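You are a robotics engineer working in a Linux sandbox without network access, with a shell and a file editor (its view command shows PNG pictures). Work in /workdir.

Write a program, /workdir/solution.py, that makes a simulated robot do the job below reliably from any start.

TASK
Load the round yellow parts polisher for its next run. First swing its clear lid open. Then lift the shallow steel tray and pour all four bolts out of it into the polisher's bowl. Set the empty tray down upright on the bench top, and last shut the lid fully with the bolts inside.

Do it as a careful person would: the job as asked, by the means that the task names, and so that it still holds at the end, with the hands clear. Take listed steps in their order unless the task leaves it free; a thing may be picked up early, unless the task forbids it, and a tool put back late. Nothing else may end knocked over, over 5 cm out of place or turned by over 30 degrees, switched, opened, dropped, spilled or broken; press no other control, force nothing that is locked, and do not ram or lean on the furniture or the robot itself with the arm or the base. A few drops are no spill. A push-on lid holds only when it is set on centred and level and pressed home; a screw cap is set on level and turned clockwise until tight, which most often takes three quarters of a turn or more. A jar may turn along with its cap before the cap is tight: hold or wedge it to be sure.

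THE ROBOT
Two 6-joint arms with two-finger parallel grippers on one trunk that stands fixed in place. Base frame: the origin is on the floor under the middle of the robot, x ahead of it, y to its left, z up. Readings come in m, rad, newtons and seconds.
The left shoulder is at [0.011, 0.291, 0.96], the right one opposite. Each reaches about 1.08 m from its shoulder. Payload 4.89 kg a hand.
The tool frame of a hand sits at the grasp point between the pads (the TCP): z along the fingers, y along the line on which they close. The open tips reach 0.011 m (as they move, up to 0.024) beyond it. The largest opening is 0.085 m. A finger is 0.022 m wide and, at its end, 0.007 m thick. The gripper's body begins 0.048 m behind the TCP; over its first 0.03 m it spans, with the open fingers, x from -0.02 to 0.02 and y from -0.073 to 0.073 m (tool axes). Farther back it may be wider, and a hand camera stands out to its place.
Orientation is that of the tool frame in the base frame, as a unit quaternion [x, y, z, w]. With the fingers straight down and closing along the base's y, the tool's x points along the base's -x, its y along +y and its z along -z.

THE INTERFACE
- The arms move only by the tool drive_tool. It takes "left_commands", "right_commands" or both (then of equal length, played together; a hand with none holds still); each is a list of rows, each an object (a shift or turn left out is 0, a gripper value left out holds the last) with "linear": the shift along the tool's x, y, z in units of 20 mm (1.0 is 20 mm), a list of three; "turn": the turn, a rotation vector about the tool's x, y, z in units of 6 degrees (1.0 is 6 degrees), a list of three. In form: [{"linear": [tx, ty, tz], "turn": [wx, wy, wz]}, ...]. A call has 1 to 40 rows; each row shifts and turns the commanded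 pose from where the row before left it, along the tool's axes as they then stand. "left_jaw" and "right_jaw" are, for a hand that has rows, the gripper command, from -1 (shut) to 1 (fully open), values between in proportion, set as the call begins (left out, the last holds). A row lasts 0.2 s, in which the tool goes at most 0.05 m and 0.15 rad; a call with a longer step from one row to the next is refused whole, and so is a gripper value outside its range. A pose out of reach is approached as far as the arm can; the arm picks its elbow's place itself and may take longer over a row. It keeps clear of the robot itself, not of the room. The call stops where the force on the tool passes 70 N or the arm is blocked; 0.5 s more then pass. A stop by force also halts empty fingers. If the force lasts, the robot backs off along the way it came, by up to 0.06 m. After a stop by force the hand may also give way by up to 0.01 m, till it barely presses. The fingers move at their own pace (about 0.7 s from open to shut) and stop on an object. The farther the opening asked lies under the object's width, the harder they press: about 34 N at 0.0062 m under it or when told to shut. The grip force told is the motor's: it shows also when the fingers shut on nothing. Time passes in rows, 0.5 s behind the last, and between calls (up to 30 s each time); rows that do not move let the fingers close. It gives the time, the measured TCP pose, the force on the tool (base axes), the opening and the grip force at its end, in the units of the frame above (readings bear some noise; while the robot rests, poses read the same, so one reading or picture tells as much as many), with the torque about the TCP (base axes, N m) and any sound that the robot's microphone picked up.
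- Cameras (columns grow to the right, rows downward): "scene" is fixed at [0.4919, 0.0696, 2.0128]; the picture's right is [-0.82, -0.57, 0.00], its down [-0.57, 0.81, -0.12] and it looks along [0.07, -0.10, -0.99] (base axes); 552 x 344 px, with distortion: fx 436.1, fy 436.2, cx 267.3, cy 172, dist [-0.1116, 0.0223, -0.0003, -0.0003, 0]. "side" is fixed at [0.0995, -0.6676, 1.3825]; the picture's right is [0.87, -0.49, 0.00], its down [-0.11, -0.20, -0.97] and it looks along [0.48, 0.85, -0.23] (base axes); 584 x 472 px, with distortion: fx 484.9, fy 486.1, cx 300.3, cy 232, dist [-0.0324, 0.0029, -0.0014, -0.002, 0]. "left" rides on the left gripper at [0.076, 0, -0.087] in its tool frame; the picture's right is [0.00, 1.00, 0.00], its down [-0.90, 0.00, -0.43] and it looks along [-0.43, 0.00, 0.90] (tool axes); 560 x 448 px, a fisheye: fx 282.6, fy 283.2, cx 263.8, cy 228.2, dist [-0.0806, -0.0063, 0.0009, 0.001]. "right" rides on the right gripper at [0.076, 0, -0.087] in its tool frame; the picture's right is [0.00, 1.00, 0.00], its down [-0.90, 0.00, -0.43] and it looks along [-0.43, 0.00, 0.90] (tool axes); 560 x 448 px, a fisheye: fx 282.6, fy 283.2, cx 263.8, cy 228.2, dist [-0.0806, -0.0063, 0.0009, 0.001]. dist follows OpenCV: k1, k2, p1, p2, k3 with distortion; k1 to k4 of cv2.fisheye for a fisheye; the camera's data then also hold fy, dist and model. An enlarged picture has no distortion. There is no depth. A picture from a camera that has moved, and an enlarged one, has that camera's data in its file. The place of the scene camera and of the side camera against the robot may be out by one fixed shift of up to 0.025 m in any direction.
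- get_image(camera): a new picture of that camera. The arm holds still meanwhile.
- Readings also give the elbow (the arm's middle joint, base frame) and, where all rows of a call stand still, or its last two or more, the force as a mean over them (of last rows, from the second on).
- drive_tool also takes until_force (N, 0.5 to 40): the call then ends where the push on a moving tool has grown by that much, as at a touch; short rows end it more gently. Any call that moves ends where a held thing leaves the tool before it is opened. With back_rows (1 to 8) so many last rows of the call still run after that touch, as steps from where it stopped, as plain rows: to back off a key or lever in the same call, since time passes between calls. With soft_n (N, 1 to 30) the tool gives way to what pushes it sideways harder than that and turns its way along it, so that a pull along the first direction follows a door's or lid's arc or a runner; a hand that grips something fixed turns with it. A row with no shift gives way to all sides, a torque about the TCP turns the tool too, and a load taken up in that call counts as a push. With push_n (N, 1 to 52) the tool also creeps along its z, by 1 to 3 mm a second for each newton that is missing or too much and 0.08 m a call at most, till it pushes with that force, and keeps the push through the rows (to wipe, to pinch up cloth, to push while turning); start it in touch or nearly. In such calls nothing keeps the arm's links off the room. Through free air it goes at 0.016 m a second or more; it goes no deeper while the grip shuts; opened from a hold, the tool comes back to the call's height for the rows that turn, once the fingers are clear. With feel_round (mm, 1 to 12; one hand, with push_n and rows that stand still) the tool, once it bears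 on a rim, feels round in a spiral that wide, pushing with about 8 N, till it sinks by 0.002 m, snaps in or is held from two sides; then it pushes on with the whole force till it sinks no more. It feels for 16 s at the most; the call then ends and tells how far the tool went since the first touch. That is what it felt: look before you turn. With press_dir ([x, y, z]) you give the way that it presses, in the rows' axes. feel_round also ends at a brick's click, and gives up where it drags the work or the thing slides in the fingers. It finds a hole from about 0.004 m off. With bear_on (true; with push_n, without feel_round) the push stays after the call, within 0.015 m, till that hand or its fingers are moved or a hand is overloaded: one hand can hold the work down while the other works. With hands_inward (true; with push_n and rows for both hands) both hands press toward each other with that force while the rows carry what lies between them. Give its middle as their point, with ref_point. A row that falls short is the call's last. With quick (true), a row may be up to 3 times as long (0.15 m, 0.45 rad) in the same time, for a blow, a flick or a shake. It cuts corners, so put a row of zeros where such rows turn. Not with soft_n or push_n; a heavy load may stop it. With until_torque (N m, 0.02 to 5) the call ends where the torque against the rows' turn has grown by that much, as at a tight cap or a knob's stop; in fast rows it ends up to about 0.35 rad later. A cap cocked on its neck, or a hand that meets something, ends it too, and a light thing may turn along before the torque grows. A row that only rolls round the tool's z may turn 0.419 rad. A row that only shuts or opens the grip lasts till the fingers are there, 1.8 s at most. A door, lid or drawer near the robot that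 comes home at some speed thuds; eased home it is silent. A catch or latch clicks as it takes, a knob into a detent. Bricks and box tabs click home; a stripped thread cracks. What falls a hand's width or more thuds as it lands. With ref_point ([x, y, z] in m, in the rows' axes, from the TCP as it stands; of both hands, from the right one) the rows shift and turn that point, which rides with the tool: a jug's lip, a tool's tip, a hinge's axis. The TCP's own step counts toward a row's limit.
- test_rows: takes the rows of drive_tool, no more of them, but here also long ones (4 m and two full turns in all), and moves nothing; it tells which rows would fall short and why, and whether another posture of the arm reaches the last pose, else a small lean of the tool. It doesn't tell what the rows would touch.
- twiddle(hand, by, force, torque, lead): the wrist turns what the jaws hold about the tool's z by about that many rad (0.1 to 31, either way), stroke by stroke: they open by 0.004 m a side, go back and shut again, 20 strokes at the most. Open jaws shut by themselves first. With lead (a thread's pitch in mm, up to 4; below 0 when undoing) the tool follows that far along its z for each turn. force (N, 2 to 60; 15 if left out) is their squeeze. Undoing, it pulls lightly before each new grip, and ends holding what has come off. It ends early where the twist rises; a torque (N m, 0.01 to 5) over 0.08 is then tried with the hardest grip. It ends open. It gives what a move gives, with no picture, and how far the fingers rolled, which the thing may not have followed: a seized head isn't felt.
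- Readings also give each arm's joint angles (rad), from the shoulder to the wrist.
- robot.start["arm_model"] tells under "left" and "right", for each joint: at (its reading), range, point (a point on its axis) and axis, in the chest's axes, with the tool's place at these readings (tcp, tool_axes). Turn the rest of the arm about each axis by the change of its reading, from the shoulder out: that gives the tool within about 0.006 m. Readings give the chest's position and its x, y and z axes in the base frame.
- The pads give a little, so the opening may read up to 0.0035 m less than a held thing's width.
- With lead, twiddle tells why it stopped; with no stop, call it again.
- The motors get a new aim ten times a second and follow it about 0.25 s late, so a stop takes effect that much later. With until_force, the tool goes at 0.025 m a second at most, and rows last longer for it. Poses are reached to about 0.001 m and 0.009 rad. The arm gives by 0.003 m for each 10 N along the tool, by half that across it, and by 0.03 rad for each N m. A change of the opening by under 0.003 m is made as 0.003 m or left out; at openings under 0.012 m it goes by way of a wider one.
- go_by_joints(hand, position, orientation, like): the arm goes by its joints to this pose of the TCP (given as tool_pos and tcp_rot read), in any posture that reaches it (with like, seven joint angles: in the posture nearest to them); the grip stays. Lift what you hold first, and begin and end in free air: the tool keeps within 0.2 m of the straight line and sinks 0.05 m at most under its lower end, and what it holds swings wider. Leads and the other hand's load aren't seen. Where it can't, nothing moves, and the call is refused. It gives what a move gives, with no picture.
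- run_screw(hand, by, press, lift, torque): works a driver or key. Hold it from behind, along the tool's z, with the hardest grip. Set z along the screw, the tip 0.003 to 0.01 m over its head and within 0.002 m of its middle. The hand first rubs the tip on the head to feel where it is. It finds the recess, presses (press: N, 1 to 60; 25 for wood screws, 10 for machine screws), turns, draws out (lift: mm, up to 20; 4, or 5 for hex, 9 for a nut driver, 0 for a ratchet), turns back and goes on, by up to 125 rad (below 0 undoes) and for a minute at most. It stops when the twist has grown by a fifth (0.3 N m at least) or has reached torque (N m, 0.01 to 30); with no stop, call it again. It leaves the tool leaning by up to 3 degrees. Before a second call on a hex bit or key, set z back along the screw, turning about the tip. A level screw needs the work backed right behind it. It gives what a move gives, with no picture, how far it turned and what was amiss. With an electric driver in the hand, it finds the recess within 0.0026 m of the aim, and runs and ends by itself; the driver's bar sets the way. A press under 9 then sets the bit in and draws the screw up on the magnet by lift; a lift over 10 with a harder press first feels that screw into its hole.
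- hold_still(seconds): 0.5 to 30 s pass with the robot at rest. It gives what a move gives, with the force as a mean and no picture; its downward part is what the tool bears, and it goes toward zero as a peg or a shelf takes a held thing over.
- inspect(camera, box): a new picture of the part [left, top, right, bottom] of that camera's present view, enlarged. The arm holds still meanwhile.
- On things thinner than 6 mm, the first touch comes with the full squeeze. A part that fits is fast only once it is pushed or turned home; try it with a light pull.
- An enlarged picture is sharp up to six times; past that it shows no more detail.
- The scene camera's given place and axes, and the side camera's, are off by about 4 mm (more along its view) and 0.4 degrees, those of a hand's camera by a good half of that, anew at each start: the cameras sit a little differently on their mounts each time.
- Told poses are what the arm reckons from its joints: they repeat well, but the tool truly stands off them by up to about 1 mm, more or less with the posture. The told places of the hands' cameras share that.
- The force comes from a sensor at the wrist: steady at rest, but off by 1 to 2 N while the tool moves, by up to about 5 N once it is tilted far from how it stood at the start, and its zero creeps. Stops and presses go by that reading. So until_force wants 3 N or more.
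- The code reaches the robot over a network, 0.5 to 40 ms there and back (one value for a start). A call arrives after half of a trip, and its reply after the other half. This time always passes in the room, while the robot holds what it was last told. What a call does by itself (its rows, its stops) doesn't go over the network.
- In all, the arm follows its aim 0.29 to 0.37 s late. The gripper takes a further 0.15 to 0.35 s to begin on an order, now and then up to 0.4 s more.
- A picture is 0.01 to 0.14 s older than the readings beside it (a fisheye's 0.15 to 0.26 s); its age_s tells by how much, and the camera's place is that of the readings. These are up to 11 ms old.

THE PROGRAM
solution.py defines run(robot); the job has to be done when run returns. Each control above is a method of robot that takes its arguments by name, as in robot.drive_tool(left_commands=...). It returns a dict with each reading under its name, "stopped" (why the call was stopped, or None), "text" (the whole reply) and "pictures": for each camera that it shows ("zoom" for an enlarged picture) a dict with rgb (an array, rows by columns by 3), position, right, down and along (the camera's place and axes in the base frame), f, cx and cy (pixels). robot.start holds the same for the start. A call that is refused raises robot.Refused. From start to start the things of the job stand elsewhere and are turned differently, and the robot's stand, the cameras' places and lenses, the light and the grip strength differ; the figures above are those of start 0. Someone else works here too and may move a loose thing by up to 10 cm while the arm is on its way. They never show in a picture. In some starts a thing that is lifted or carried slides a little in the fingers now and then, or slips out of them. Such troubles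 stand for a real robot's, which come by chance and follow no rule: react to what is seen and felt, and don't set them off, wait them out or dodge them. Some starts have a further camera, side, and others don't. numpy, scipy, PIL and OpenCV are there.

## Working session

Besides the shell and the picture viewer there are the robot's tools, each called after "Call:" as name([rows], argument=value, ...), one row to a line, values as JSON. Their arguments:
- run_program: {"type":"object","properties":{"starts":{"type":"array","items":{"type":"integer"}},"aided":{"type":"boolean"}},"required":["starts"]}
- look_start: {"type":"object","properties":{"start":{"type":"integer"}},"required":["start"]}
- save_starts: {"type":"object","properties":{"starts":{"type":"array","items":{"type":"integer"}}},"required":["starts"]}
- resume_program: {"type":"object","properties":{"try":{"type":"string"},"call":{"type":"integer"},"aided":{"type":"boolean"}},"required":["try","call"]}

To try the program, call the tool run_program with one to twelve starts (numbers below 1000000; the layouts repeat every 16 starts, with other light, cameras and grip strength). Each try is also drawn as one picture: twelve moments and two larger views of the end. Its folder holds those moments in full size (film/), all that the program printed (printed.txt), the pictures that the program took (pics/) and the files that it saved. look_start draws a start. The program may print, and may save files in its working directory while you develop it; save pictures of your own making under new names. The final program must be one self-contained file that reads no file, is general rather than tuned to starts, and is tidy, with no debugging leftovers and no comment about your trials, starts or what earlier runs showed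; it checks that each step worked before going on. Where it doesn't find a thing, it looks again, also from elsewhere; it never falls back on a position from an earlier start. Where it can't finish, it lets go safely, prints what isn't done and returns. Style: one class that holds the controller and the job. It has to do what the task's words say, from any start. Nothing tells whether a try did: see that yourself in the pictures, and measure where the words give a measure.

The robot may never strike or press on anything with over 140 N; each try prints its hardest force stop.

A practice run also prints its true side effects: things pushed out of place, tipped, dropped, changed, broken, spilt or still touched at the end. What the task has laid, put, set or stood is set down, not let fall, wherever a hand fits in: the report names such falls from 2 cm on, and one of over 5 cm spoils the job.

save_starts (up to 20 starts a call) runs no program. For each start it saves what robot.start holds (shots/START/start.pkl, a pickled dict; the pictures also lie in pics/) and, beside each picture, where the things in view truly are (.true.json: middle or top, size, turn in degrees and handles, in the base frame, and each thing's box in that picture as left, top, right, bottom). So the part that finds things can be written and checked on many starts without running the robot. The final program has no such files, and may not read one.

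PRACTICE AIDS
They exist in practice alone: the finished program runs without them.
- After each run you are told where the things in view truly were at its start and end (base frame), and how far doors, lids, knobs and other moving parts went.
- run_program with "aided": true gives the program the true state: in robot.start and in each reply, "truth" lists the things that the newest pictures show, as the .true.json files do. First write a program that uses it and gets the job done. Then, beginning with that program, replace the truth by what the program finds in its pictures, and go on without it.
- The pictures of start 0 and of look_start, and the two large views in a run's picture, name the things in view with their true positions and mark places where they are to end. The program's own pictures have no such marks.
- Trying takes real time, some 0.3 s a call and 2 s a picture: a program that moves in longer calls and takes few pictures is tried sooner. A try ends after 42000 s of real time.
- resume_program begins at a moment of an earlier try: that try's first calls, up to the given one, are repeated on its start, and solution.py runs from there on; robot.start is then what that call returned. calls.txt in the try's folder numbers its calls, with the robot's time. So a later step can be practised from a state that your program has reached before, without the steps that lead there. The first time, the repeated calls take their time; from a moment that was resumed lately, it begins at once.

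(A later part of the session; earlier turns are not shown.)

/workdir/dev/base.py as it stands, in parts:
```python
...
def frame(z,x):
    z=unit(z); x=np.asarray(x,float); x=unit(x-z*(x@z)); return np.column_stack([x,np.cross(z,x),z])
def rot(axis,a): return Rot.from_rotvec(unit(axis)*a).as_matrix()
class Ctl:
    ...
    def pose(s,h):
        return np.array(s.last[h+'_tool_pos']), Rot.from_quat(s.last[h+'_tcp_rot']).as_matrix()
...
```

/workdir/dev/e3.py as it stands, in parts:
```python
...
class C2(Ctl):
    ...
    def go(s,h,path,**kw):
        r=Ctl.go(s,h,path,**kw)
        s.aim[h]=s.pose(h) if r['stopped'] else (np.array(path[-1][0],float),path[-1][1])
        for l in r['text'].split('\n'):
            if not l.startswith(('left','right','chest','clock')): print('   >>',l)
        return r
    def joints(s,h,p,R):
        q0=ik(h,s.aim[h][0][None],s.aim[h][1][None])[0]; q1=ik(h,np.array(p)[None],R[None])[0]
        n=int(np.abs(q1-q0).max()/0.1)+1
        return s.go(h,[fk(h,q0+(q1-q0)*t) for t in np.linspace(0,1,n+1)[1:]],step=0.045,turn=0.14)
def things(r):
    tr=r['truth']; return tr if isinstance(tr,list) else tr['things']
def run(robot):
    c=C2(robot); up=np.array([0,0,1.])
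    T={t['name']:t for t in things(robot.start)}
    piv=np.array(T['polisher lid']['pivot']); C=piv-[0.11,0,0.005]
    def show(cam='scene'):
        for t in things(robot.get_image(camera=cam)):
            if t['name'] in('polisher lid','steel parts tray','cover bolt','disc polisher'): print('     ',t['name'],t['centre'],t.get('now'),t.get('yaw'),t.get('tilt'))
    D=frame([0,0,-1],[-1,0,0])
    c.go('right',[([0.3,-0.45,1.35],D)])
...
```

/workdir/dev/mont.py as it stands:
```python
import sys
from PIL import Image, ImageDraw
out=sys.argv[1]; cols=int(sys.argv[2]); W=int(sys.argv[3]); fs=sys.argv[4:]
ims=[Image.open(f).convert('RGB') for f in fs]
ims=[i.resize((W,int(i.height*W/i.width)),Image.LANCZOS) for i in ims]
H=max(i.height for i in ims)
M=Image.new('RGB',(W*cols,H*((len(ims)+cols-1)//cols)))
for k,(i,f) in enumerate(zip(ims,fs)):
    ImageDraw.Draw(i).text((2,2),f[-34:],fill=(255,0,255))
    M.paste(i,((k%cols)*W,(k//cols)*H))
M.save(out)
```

```bash
cd /workdir && grep -v "polisher lid" runs/004_start1/printed.txt | grep -E "err|jaw|>>|^[0-9]|tray|disc|bolt|right_(mean|force|mom|grasp)" | awk '/bolt/{printf "%s%s%s ",$3,$4,$5; next}{print}' | sed 's/None//g; s/disc polisher.*//' | head -72 | cut -c1-190; ls runs/004_start1/pics/*.png | grep -v 000_ | tr '\n' ' ' | sed 's/runs.004_start1.pics.//g'
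```

```text
right err [-0.0006  0.0008  0.0001] 0.2 F [0.0, 0.0, 0.1] M [-0.02, 0.01, -0.01] op 0.0852  2.9
left err [ 0.0002 -0.0004  0.    ] 0.05 F [-1.6, 1.2, -1.1] M [-0.01, -0.06, -0.3] op 0.0852  7.0
left err [ 0.0005 -0.0004  0.    ] 0.11 F [-2.4, 1.5, -2.1] M [-0.04, -0.2, -0.34] op 0.0852  9.3
jaw 0.05 19.0 [-1.3, -3.8, -1.2] 
left err [ 0.0005 -0.0015 -0.0009] 0.78 F [-1.6, -3.6, -3.7] M [-0.1, 0.0, -0.51] op 0.05  13.2
left err [ 0.0011 -0.0014 -0.0027] 0.84 F [2.1, -2.9, -6.1] M [-0.23, 0.01, -0.75] op 0.05  15.1
left err [ 0.0025 -0.0014 -0.0044] 1.05 F [2.4, -3.4, -8.8] M [-0.15, 0.07, -0.38] op 0.05  17.0
left err [ 0.003  -0.0016 -0.0077] 1.32 F [2.0, -2.9, -13.2] M [-0.15, 0.14, -0.68] op 0.05  18.8
left err [ 0.0035 -0.0001 -0.01  ] 2.02 F [0.6, 0.7, -23.6] M [-0.09, 0.39, -0.26] op 0.05  20.7
left err [ 0.0001 -0.0001 -0.0041] 1.51 F [-6.1, 0.2, -30.3] M [-0.1, 0.38, -0.18] op 0.05  22.6
left err [-0.0012 -0.0005 -0.0007] 1.12 F [-9.2, 1.2, -25.4] M [-0.12, 0.37, -0.29] op 0.05  23.4
jaw 0.0852 0.1 [-1.9, 1.4, -1.8] 
left err [ 0.0009  0.     -0.0001] 0.25 F [-1.7, 1.1, -2.2] M [0.02, -0.19, -0.31] op 0.0852  27.8
left err [ 0.0001 -0.0002 -0.0004] 0.34 F [0.9, 0.2, 0.0] M [-0.04, 0.14, 0.01] op 0.0852  32.9
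      steel parts tray [0.496, 0.076, 0.912]  169.0 0
[0.559,0.086,0.907] [0.537,0.091,0.907] [0.516,0.095,0.907] [0.494,0.099,0.907] right err [-0.001   0.0011 -0.0011] 0.18 F [-2.4, 0.3, 0.7] M [-0.06, -0.22, -0.01] op 0.0852  40.4
right err [-0.0016  0.0008 -0.0002] 0.19 F [-3.0, 0.2, 0.7] M [-0.06, -0.28, 0.02] op 0.0264  42.1
right err [-0.0016  0.0006 -0.0001] 0.19 F [-2.8, -0.1, 1.2] M [-0.01, -0.21, 0.04] op 0.0264  46.2
jaw 0.0028 34.4 [-2.9, -0.7, 1.5] 
right err [-0.0009  0.0007 -0.0001] 0.35 F [-2.4, 0.2, -2.5] M [0.1, -0.24, -0.02] op 0.0032  50.3
right_force: [-2.6, 0.4, -2.3]
right_mean force: [-2.5, 0.26, -2.33]
right_moment: [0.09, -0.26, -0.03]
right_grasp_force: 34.2
      steel parts tray [0.497, 0.078, 0.931]  169.0 1
[0.56,0.088,0.926] [0.538,0.092,0.926] [0.516,0.096,0.926] [0.495,0.1,0.926]       
right err [-0.0011  0.0011 -0.0003] 0.39 F [-2.4, 0.5, -2.4] M [0.07, -0.24, -0.04] op 0.0032  54.5
right err [-0.0011  0.0007 -0.0008] 0.28 F [-2.6, -0.2, -2.0] M [0.13, -0.19, 0.0] op 0.0032  57.2
right err [-0.0004  0.0006 -0.001 ] 0.15 F [-1.0, -0.6, -2.1] M [0.19, -0.11, -0.01] op 0.0032  59.5
20
      steel parts tray [0.672, 0.127, 1.112]  169.0 21
[0.741,0.073,1.077] [0.735,0.08,1.08] [0.728,0.075,1.08] [0.706,0.075,1.083]       
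right err [-0.0003  0.0008 -0.0011] 0.17 F [-0.5, -0.5, -1.8] M [0.14, -0.06, -0.02] op 0.0032  62.3
30
      steel parts tray [0.687, 0.13, 1.126]  164.0 31
[0.745,0.075,1.077] [0.741,0.082,1.082] [0.733,0.078,1.082] [0.711,0.08,1.087]       
right err [ 0.0002  0.0009 -0.0003] 0.16 F [0.4, -1.2, -1.7] M [0.15, 0.02, 0.05] op 0.0028  65.2
45
      steel parts tray [0.709, 0.125, 1.145]  160.0 46
[0.754,0.076,1.078] [0.751,0.083,1.085] [0.743,0.08,1.085] [0.722,0.084,1.093]       
right err [-0.0003  0.0005 -0.0015] 0.28 F [1.9, -2.7, -0.6] M [-0.16, 0.24, 0.4] op 0.0028  70.4
90
      steel parts tray [0.742, 0.061, 1.156]  165.0 90
[0.772,0.058,1.067] [0.77,0.058,1.075] [0.762,0.059,1.076] [0.747,0.055,1.067]       
right err [ 0.0001  0.0006 -0.0012] 0.06 F [1.6, -2.0, -0.2] M [-0.32, 0.28, 0.33] op 0.0028  72.9
100
      steel parts tray [0.738, 0.044, 1.156]  168.0 100
[0.773,0.052,1.069] [0.771,0.051,1.078] [0.764,0.052,1.078] [0.748,0.052,1.068]       
right err [-0.0006  0.0005 -0.0009] 0.16 F [1.2, -1.5, -0.5] M [-0.31, 0.22, 0.26] op 0.0032  75.4
110
      steel parts tray [0.73, 0.028, 1.153]  170.0 110
[0.753,-0.032,0.989] [0.772,-0.008,0.987] [0.734,0.011,0.988] [0.727,0.005,0.992]       
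right err [-0.0004  0.0008 -0.0005] 0.16 F [0.4, -1.3, -0.6] M [-0.34, 0.23, 0.21] op 0.0032  77.9
120
      steel parts tray [0.72, 0.016, 1.148]  171.0 120
[0.753,-0.032,0.989] [0.772,-0.008,0.987] [0.734,0.011,0.988] [0.727,0.005,0.992]       
right err [-0.0005  0.0008 -0.0005] 0.14 F [0.0, -1.3, -0.8] M [-0.32, 0.26, 0.21] op 0.0032  80.4
130
      steel parts tray [0.707, 0.006, 1.139]  171.0 130
[0.753,-0.032,0.989] [0.772,-0.008,0.987] [0.734,0.011,0.988] [0.727,0.005,0.992]       
right err [-0.0011 -0.0003 -0.0005] 0.17 F [-2.5, -0.2, -1.8] M [0.12, -0.2, 0.0] op 0.0032  93.2
right err [-0.0015  0.0009 -0.0004] 0.22 F [-3.0, 0.4, -2.1] M [0.07, -0.33, 0.0] op 0.0032  97.0
      steel parts tray [0.496, 0.078, 0.927]  169.0 1
[0.753,-0.032,0.989] [0.772,-0.008,0.987] [0.734,0.011,0.988] [0.727,0.005,0.992]       
right err [-0.0008  0.0005  0.0103] 0.14 F [-3.0, 0.3, -0.9] M [-0.04, -0.22, 0.0] op 0.0028 stopped in row 11 (right hand): the force on the tool changed by as much as was asked; the comman
   >> stopped in row 11 (right hand): the force on the tool changed by as much as was asked; the commanded pose now lies on the row's line, as far along as the tool got
jaw 0.026 0.1 [-2.8, 0.3, 0.8] 
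right err [ 0.0001 -0.     -0.0006] 0.35 F [-2.3, 0.3, 0.4] M [-0.09, -0.24, -0.02] op 0.026  103.7
right err [ 0.0009 -0.0005 -0.002 ] 0.24 F [-0.9, 0.6, 0.7] M [-0.1, -0.12, -0.03] op 0.026  109.7
      steel parts tray [0.497, 0.077, 0.912]  169.0 0
[0.753,-0.032,0.989] [0.772,-0.008,0.987] [0.734,0.011,0.988] [0.727,0.005,0.992]       
020_scene.png 025_right.png 028_right.png 033_right.png 034_scene.png 040_right.png 044_right.png 047_right.png 051_right.png 054_right.png 058_right.png 061_right.png 064_right.png 065_side.png 071_right.png 072_scene.png 080_right.png 081_scene.png 
```

```bash
cd /workdir && P=runs/004_start1/pics; python3 dev/mont.py pics/m.png 3 480 $P/025_right.png $P/033_right.png $P/051_right.png $P/064_right.png $P/065_side.png $P/080_right.png
python3 - <<'EOF'
s=open('/workdir/dev/e3.py').read()
s=s[:s.index('def run(robot)')]
open('/workdir/dev/c2.py','w').write(s)
EOF
cat > dev/e4.py <<'EOF'
def run(robot):
    c=C2(robot); up=np.array([0,0,1.])
    T={t['name']:t for t in things(robot.start)}
    piv=np.array(T['polisher lid']['pivot']); C=piv-[0.11,0,0.005]
    def snap(cam,name):
        robot.hold_still(seconds=0.5)
        r=robot.get_image(camera=cam); p=r['pictures'][cam]; p['truth']=things(r); p['T0']=T
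        pickle.dump(p,open(name+'.pkl','wb'))
        print(name,[(t['centre'],t.get('now')) for t in things(r) if t['name'] in('polisher lid','disc polisher')])
    D=frame([0,0,-1],[-1,0,0])
    h='left' if C[1]>0 else 'right'; o='right' if h=='left' else 'left'; sg=1 if h=='left' else -1
    c.go(o,[([0.3,-0.45*sg,1.35],D)])
    def fork(th,be,w,finger,depth):
        th,be=np.radians([th,be])
        z=np.array([np.cos(be),0,-np.sin(be)]); u=np.array([np.sin(be),0,np.cos(be)])
        L=rot([0,1,0],th); reach=0.011+0.013*np.sqrt(1-w/0.085)
        if finger<0: tip=piv+L@[-(0.244-depth),0,-0.006]
        else: tip=piv+L@[-0.244,0,0.001]+depth*z
        return tip-finger*w/2*u-reach*z, frame(z,[0,-sg,0])
    p,R=fork(-4,15,0.04,-1,0.018)
    c.joints(h,p+[-0.12,0,0.12],R); snap(h,'far')
    c.go(h,[(p+[-0.04,0,0.0],R)],jaw=0.04/0.0425-1); snap(h,'near')
    c.go(h,[(p,R)],step=0.01)
    for a0,a1 in ((-4,10),(10,40),(40,70),(70,93)):
        c.go(h,[fork(a,np.interp(a,[0,40,93],[15,25,25]),0.04,-1,0.018) for a in np.linspace(a0,a1,int((a1-a0)/2.5)+1)[1:]])
    p,R=c.aim[h]
    c.go(h,[(p-0.1*R[:,2],R)]); snap(h,'tabopen')
    p,R=fork(-4,15,0.04,-1,0.018)
    c.go(h,[(p+[-0.12,0,0.12],R)]); snap(h,'faropen')
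    c.joints(h,C+[-0.2,-0.04,0.17],D); snap(h,'survey')
    c.joints(h,C+[-0.05,0,0.17],frame([0.2,0,-1],[-1,0,0])); snap(h,'bowl')
    w=0.08
    p,R=fork(95+2,30,w,1,0.017)
    c.joints(h,p+[-0.1,0,0.03],R)
    c.go(h,[(p+[0,0,0.02],R)],jaw=w/0.0425-1,step=0.015)
    c.go(h,[(p,R)],step=0.005); snap(h,'hook')
    for a0,a1 in ((97,88),(88,75),(75,50)):
        c.go(h,[fork(a,30,w,1,0.017) for a in np.linspace(a0,a1,int((a0-a1)/2)+1)[1:]])
    snap(h,'mid')
    w=0.04
    c.go(h,[fork(a,np.interp(a,[0,50],[15,30]),w,1,0.017) for a in np.linspace(45,4,20)],jaw=w/0.0425-1)
    p,R=c.aim[h]
    c.go(h,[(p-[0,0,0.025],R)],step=0.002,until_force=6)
    print('tip',c.pose(h)[0]-fork(0,15,w,1,0.017)[0])
    p,R=c.aim[h]
    c.go(h,[(p+[0,0,0.012],R),(p+[-0.06,0,0.012],R)],step=0.01); snap(h,'shut')
EOF
cat dev/base.py dev/c2.py dev/e4.py > solution.py
```

```text
(no output)
```

View /workdir/pics/m.png

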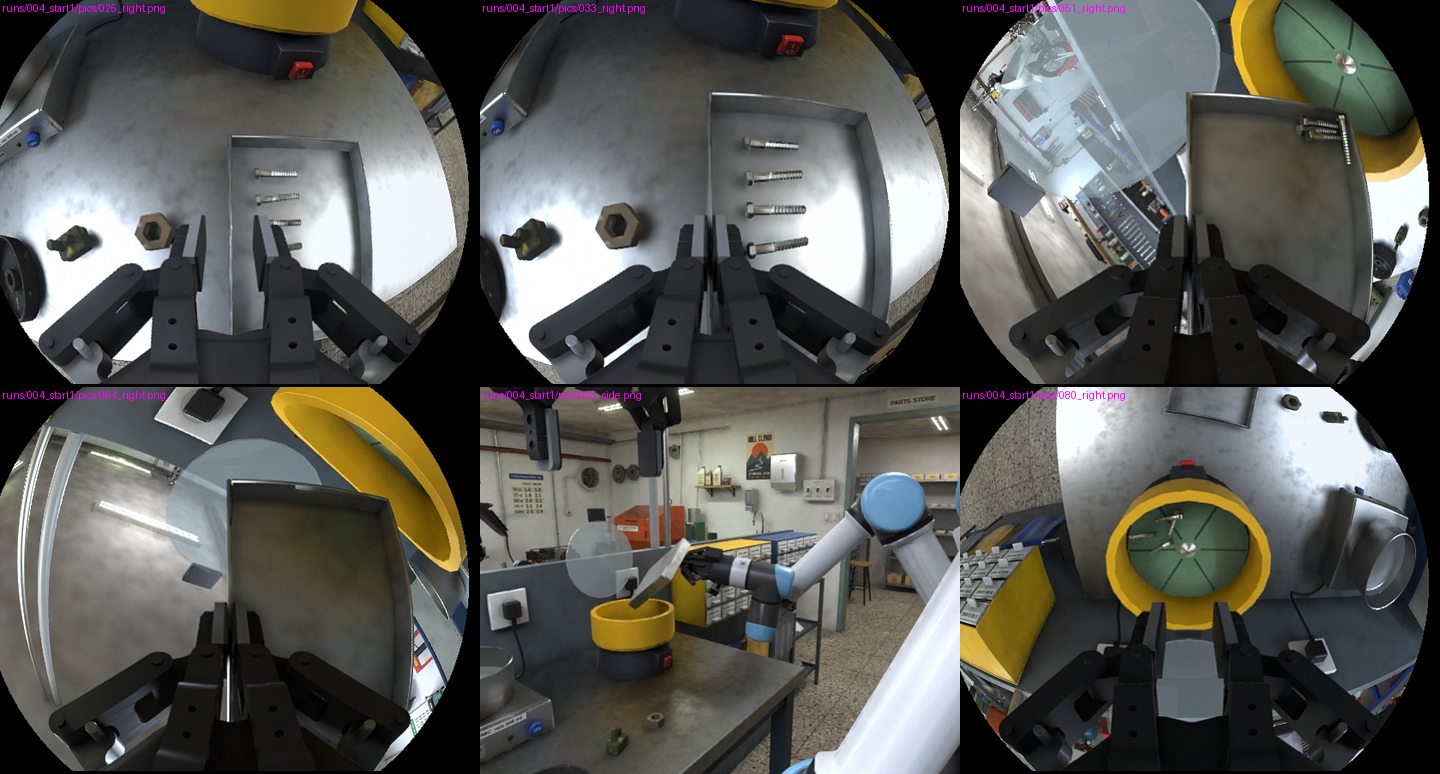

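Call:
run_program(starts=[10], aided=true)

```text
start 10: the program ran to its end; ended at 67 s after 39 calls; force stops 0; side effects: none; picture: runs/005_start10/film.png
truly, at the start (base frame, m): polisher lid middle [0.811, 0.03, 1.049], turned to -0.0 degrees (shut 0.0, open 95.0); steel parts tray middle [0.536, -0.091, 0.912], turned 151.0 degrees; polisher bowl top [0.82, 0.03, 0.984], turned -90.0 degrees; cover bolt middle [0.599, -0.101, 0.907], turned -119.0 degrees; cover bolt middle [0.58, -0.09, 0.907], turned -113.0 degrees; cover bolt middle [0.561, -0.08, 0.907], turned -119.0 degrees; cover bolt middle [0.541, -0.069, 0.907], turned -113.0 degrees; wash bench top top [0.725, 0.45, 0.9], turned -90.0 degrees
truly, at the end (base frame, m): polisher lid middle [0.811, 0.03, 1.049], turned to -0.0 degrees (shut 0.0, open 95.0); steel parts tray middle [0.536, -0.091, 0.912], turned 151.0 degrees; polisher bowl top [0.82, 0.03, 0.984], turned -90.0 degrees; cover bolt middle [0.599, -0.101, 0.907], turned -119.0 degrees; cover bolt middle [0.58, -0.09, 0.907], turned -113.0 degrees; cover bolt middle [0.561, -0.08, 0.907], turned -119.0 degrees; cover bolt middle [0.541, -0.069, 0.907], turned -113.0 degrees; wash bench top top [0.725, 0.45, 0.9], turned -90.0 degrees; polisher switch middle [0.703, 0.03, 0.929], turned to -12.0 degrees (shut -12.0, open 12.0); polisher disc middle [0.82, 0.03, 0.981], turned to -0.0 degrees (shut 0.0, open 360.0); disc polisher middle [0.824, 0.03, 0.973], turned -90.0 degrees; dull axle nut middle [0.506, 0.2, 0.908], turned -90.0 degrees; gummed jet block middle [0.506, 0.29, 0.922], turned -70.0 degrees; ultrasonic start key middle [0.711, 0.36, 0.924], slid to -0.0 (shut 0.0, open 0.004);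 disc polisher cord middle [0.957, -0.073, 0.943]; disc polisher plug middle [0.987, -0.09, 1.07], turned -90.0 degrees
truly, parts that move: polisher lid turns from 0 (shut) to 95 (open) degrees: -0 at the start, -0 to 93.3 on the way, -0 at the end; polisher switch turns from -12 (shut) to 12 (open) degrees: -12 at the start, -12 to -12 on the way, -12 at the end; polisher disc turns from 0 (shut) to 360 (open) degrees: -0 at the start, -0 to -0 on the way, -0 at the end; ultrasonic start key slides from 0 (shut) to 4 (open) mm: -0 at the start, -0 to -0 on the way, -0 at the end; eight millimetre o-rings drawer slides from 0 (shut) to 115 (open) mm: 0 at the start, 0 to 0 on the way, 0 at the end; eighteen millimetre o-rings drawer slides from 0 (shut) to 115 (open) mm: -0 at the start, -0 to -0 on the way, -0 at the end
.0002] 0.2 F [1.4, 4.2, 3.6] M [-0.25, 0.62, -0.63] op 0.0399 None 16.6
left err [ 0.0001 -0.0002  0.0002] 0.08 F [-0.2, 3.4, 3.6] M [-0.26, 0.48, -0.43] op 0.0399 None 19.6
left err [-0.0006 -0.0001  0.0006] 0.08 F [0.3, 3.8, 4.3] M [-0.31, 0.57, -0.51] op 0.0395 None 22.6
left err [-0.0001  0.0001  0.0003] 0.08 F [0.1, 3.8, 4.5] M [-0.28, 0.51, -0.45] op 0.0395 None 25.1
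left err [ 0.0007 -0.0004 -0.0002] 0.13 F [2.0, 3.9, 4.4] M [-0.29, 0.62, -0.47] op 0.0395 None 26.5
tabopen [([0.933, 0.03, 1.172], 93.3), ([0.824, 0.03, 0.973], None)]
left err [0.     0.0005 0.0001] 0.17 F [2.3, 4.5, 5.4] M [-0.21, 0.76, -0.58] op 0.0395 None 30.4
faropen [([0.933, 0.03, 1.172], 93.3), ([0.824, 0.03, 0.973], None)]
left err [-0.0004 -0.0002  0.0004] 0.26 F [0.0, -0.7, 0.6] M [0.1, 0.0, 0.01] op 0.0395 None 36.7
survey [([0.933, 0.03, 1.172], 93.3), ([0.824, 0.03, 0.973], None)]
left err [-0.0004 -0.0001  0.0008] 0.24 F [-1.2, 0.4, 0.7] M [-0.06, -0.16, 0.0] op 0.0395 None 39.5
bowl [([0.933, 0.03, 1.172], 93.3), ([0.824, 0.03, 0.973], None)]
left err [-0.0008  0.0003  0.0003] 0.36 F [0.9, 3.9, 4.7] M [-0.31, 0.57, -0.45] op 0.0395 None 44.1
left err [-0.0011  0.0003  0.0006] 0.24 F [0.9, 3.7, 4.9] M [-0.32, 0.6, -0.43] op 0.0794 None 46.2
left err [-0.0006  0.0002  0.0004] 0.24 F [0.7, 3.4, 3.8] M [-0.28, 0.45, -0.37] op 0.0794 None 47.8
hook [([0.934, 0.03, 1.172], 93.3), ([0.824, 0.03, 0.973], None)]
left err [-0.0006  0.0008  0.0008] 0.24 F [2.0, 3.7, 4.4] M [-0.3, 0.6, -0.44] op 0.0794 None 50.3
left err [-0.0012  0.0005  0.0003] 0.24 F [1.9, 4.2, 4.5] M [-0.31, 0.46, -0.43] op 0.0801 None 52.1
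left err [-0.0005  0.0003  0.0004] 0.24 F [1.1, 3.7, 5.0] M [-0.29, 0.6, -0.41] op 0.0794 None 55.2
mid [([0.85, 0.03, 1.141], 49.6), ([0.824, 0.03, 0.973], None)]
left err [-0.0006  0.0003  0.0001] 0.26 F [2.2, 3.3, 5.4] M [-0.17, 0.75, -0.41] op 0.0395 None 60.9
left err [-0.0006  0.0002  0.014 ] 0.25 F [1.5, 4.0, 8.0] M [-0.2, 0.61, -0.5] op 0.0403 stopped in row 10 (left hand): the force on the tool changed by as much as was asked; the commanded pose now lies on the row's line, as far along as the tool got 63.4
   >> stopped in row 10 (left hand): the force on the tool changed by as much as was asked; the commanded pose now lies on the row's line, as far along as the tool got
tip [-0.0003  0.0002  0.0062]
left err [ 0.     -0.0002 -0.0013] 0.16 F [2.2, 4.0, 4.5] M [-0.19, 0.62, -0.51] op 0.0395 None 65.8
shut [([0.811, 0.03, 1.049], -0.0), ([0.824, 0.03, 0.973], None)]
```

```bash
cd /workdir && python3 dev/mont.py pics/m.png 3 480 $(ls runs/005_start10/pics/*.png | grep -v 000_)
```

```text
(no output)
```

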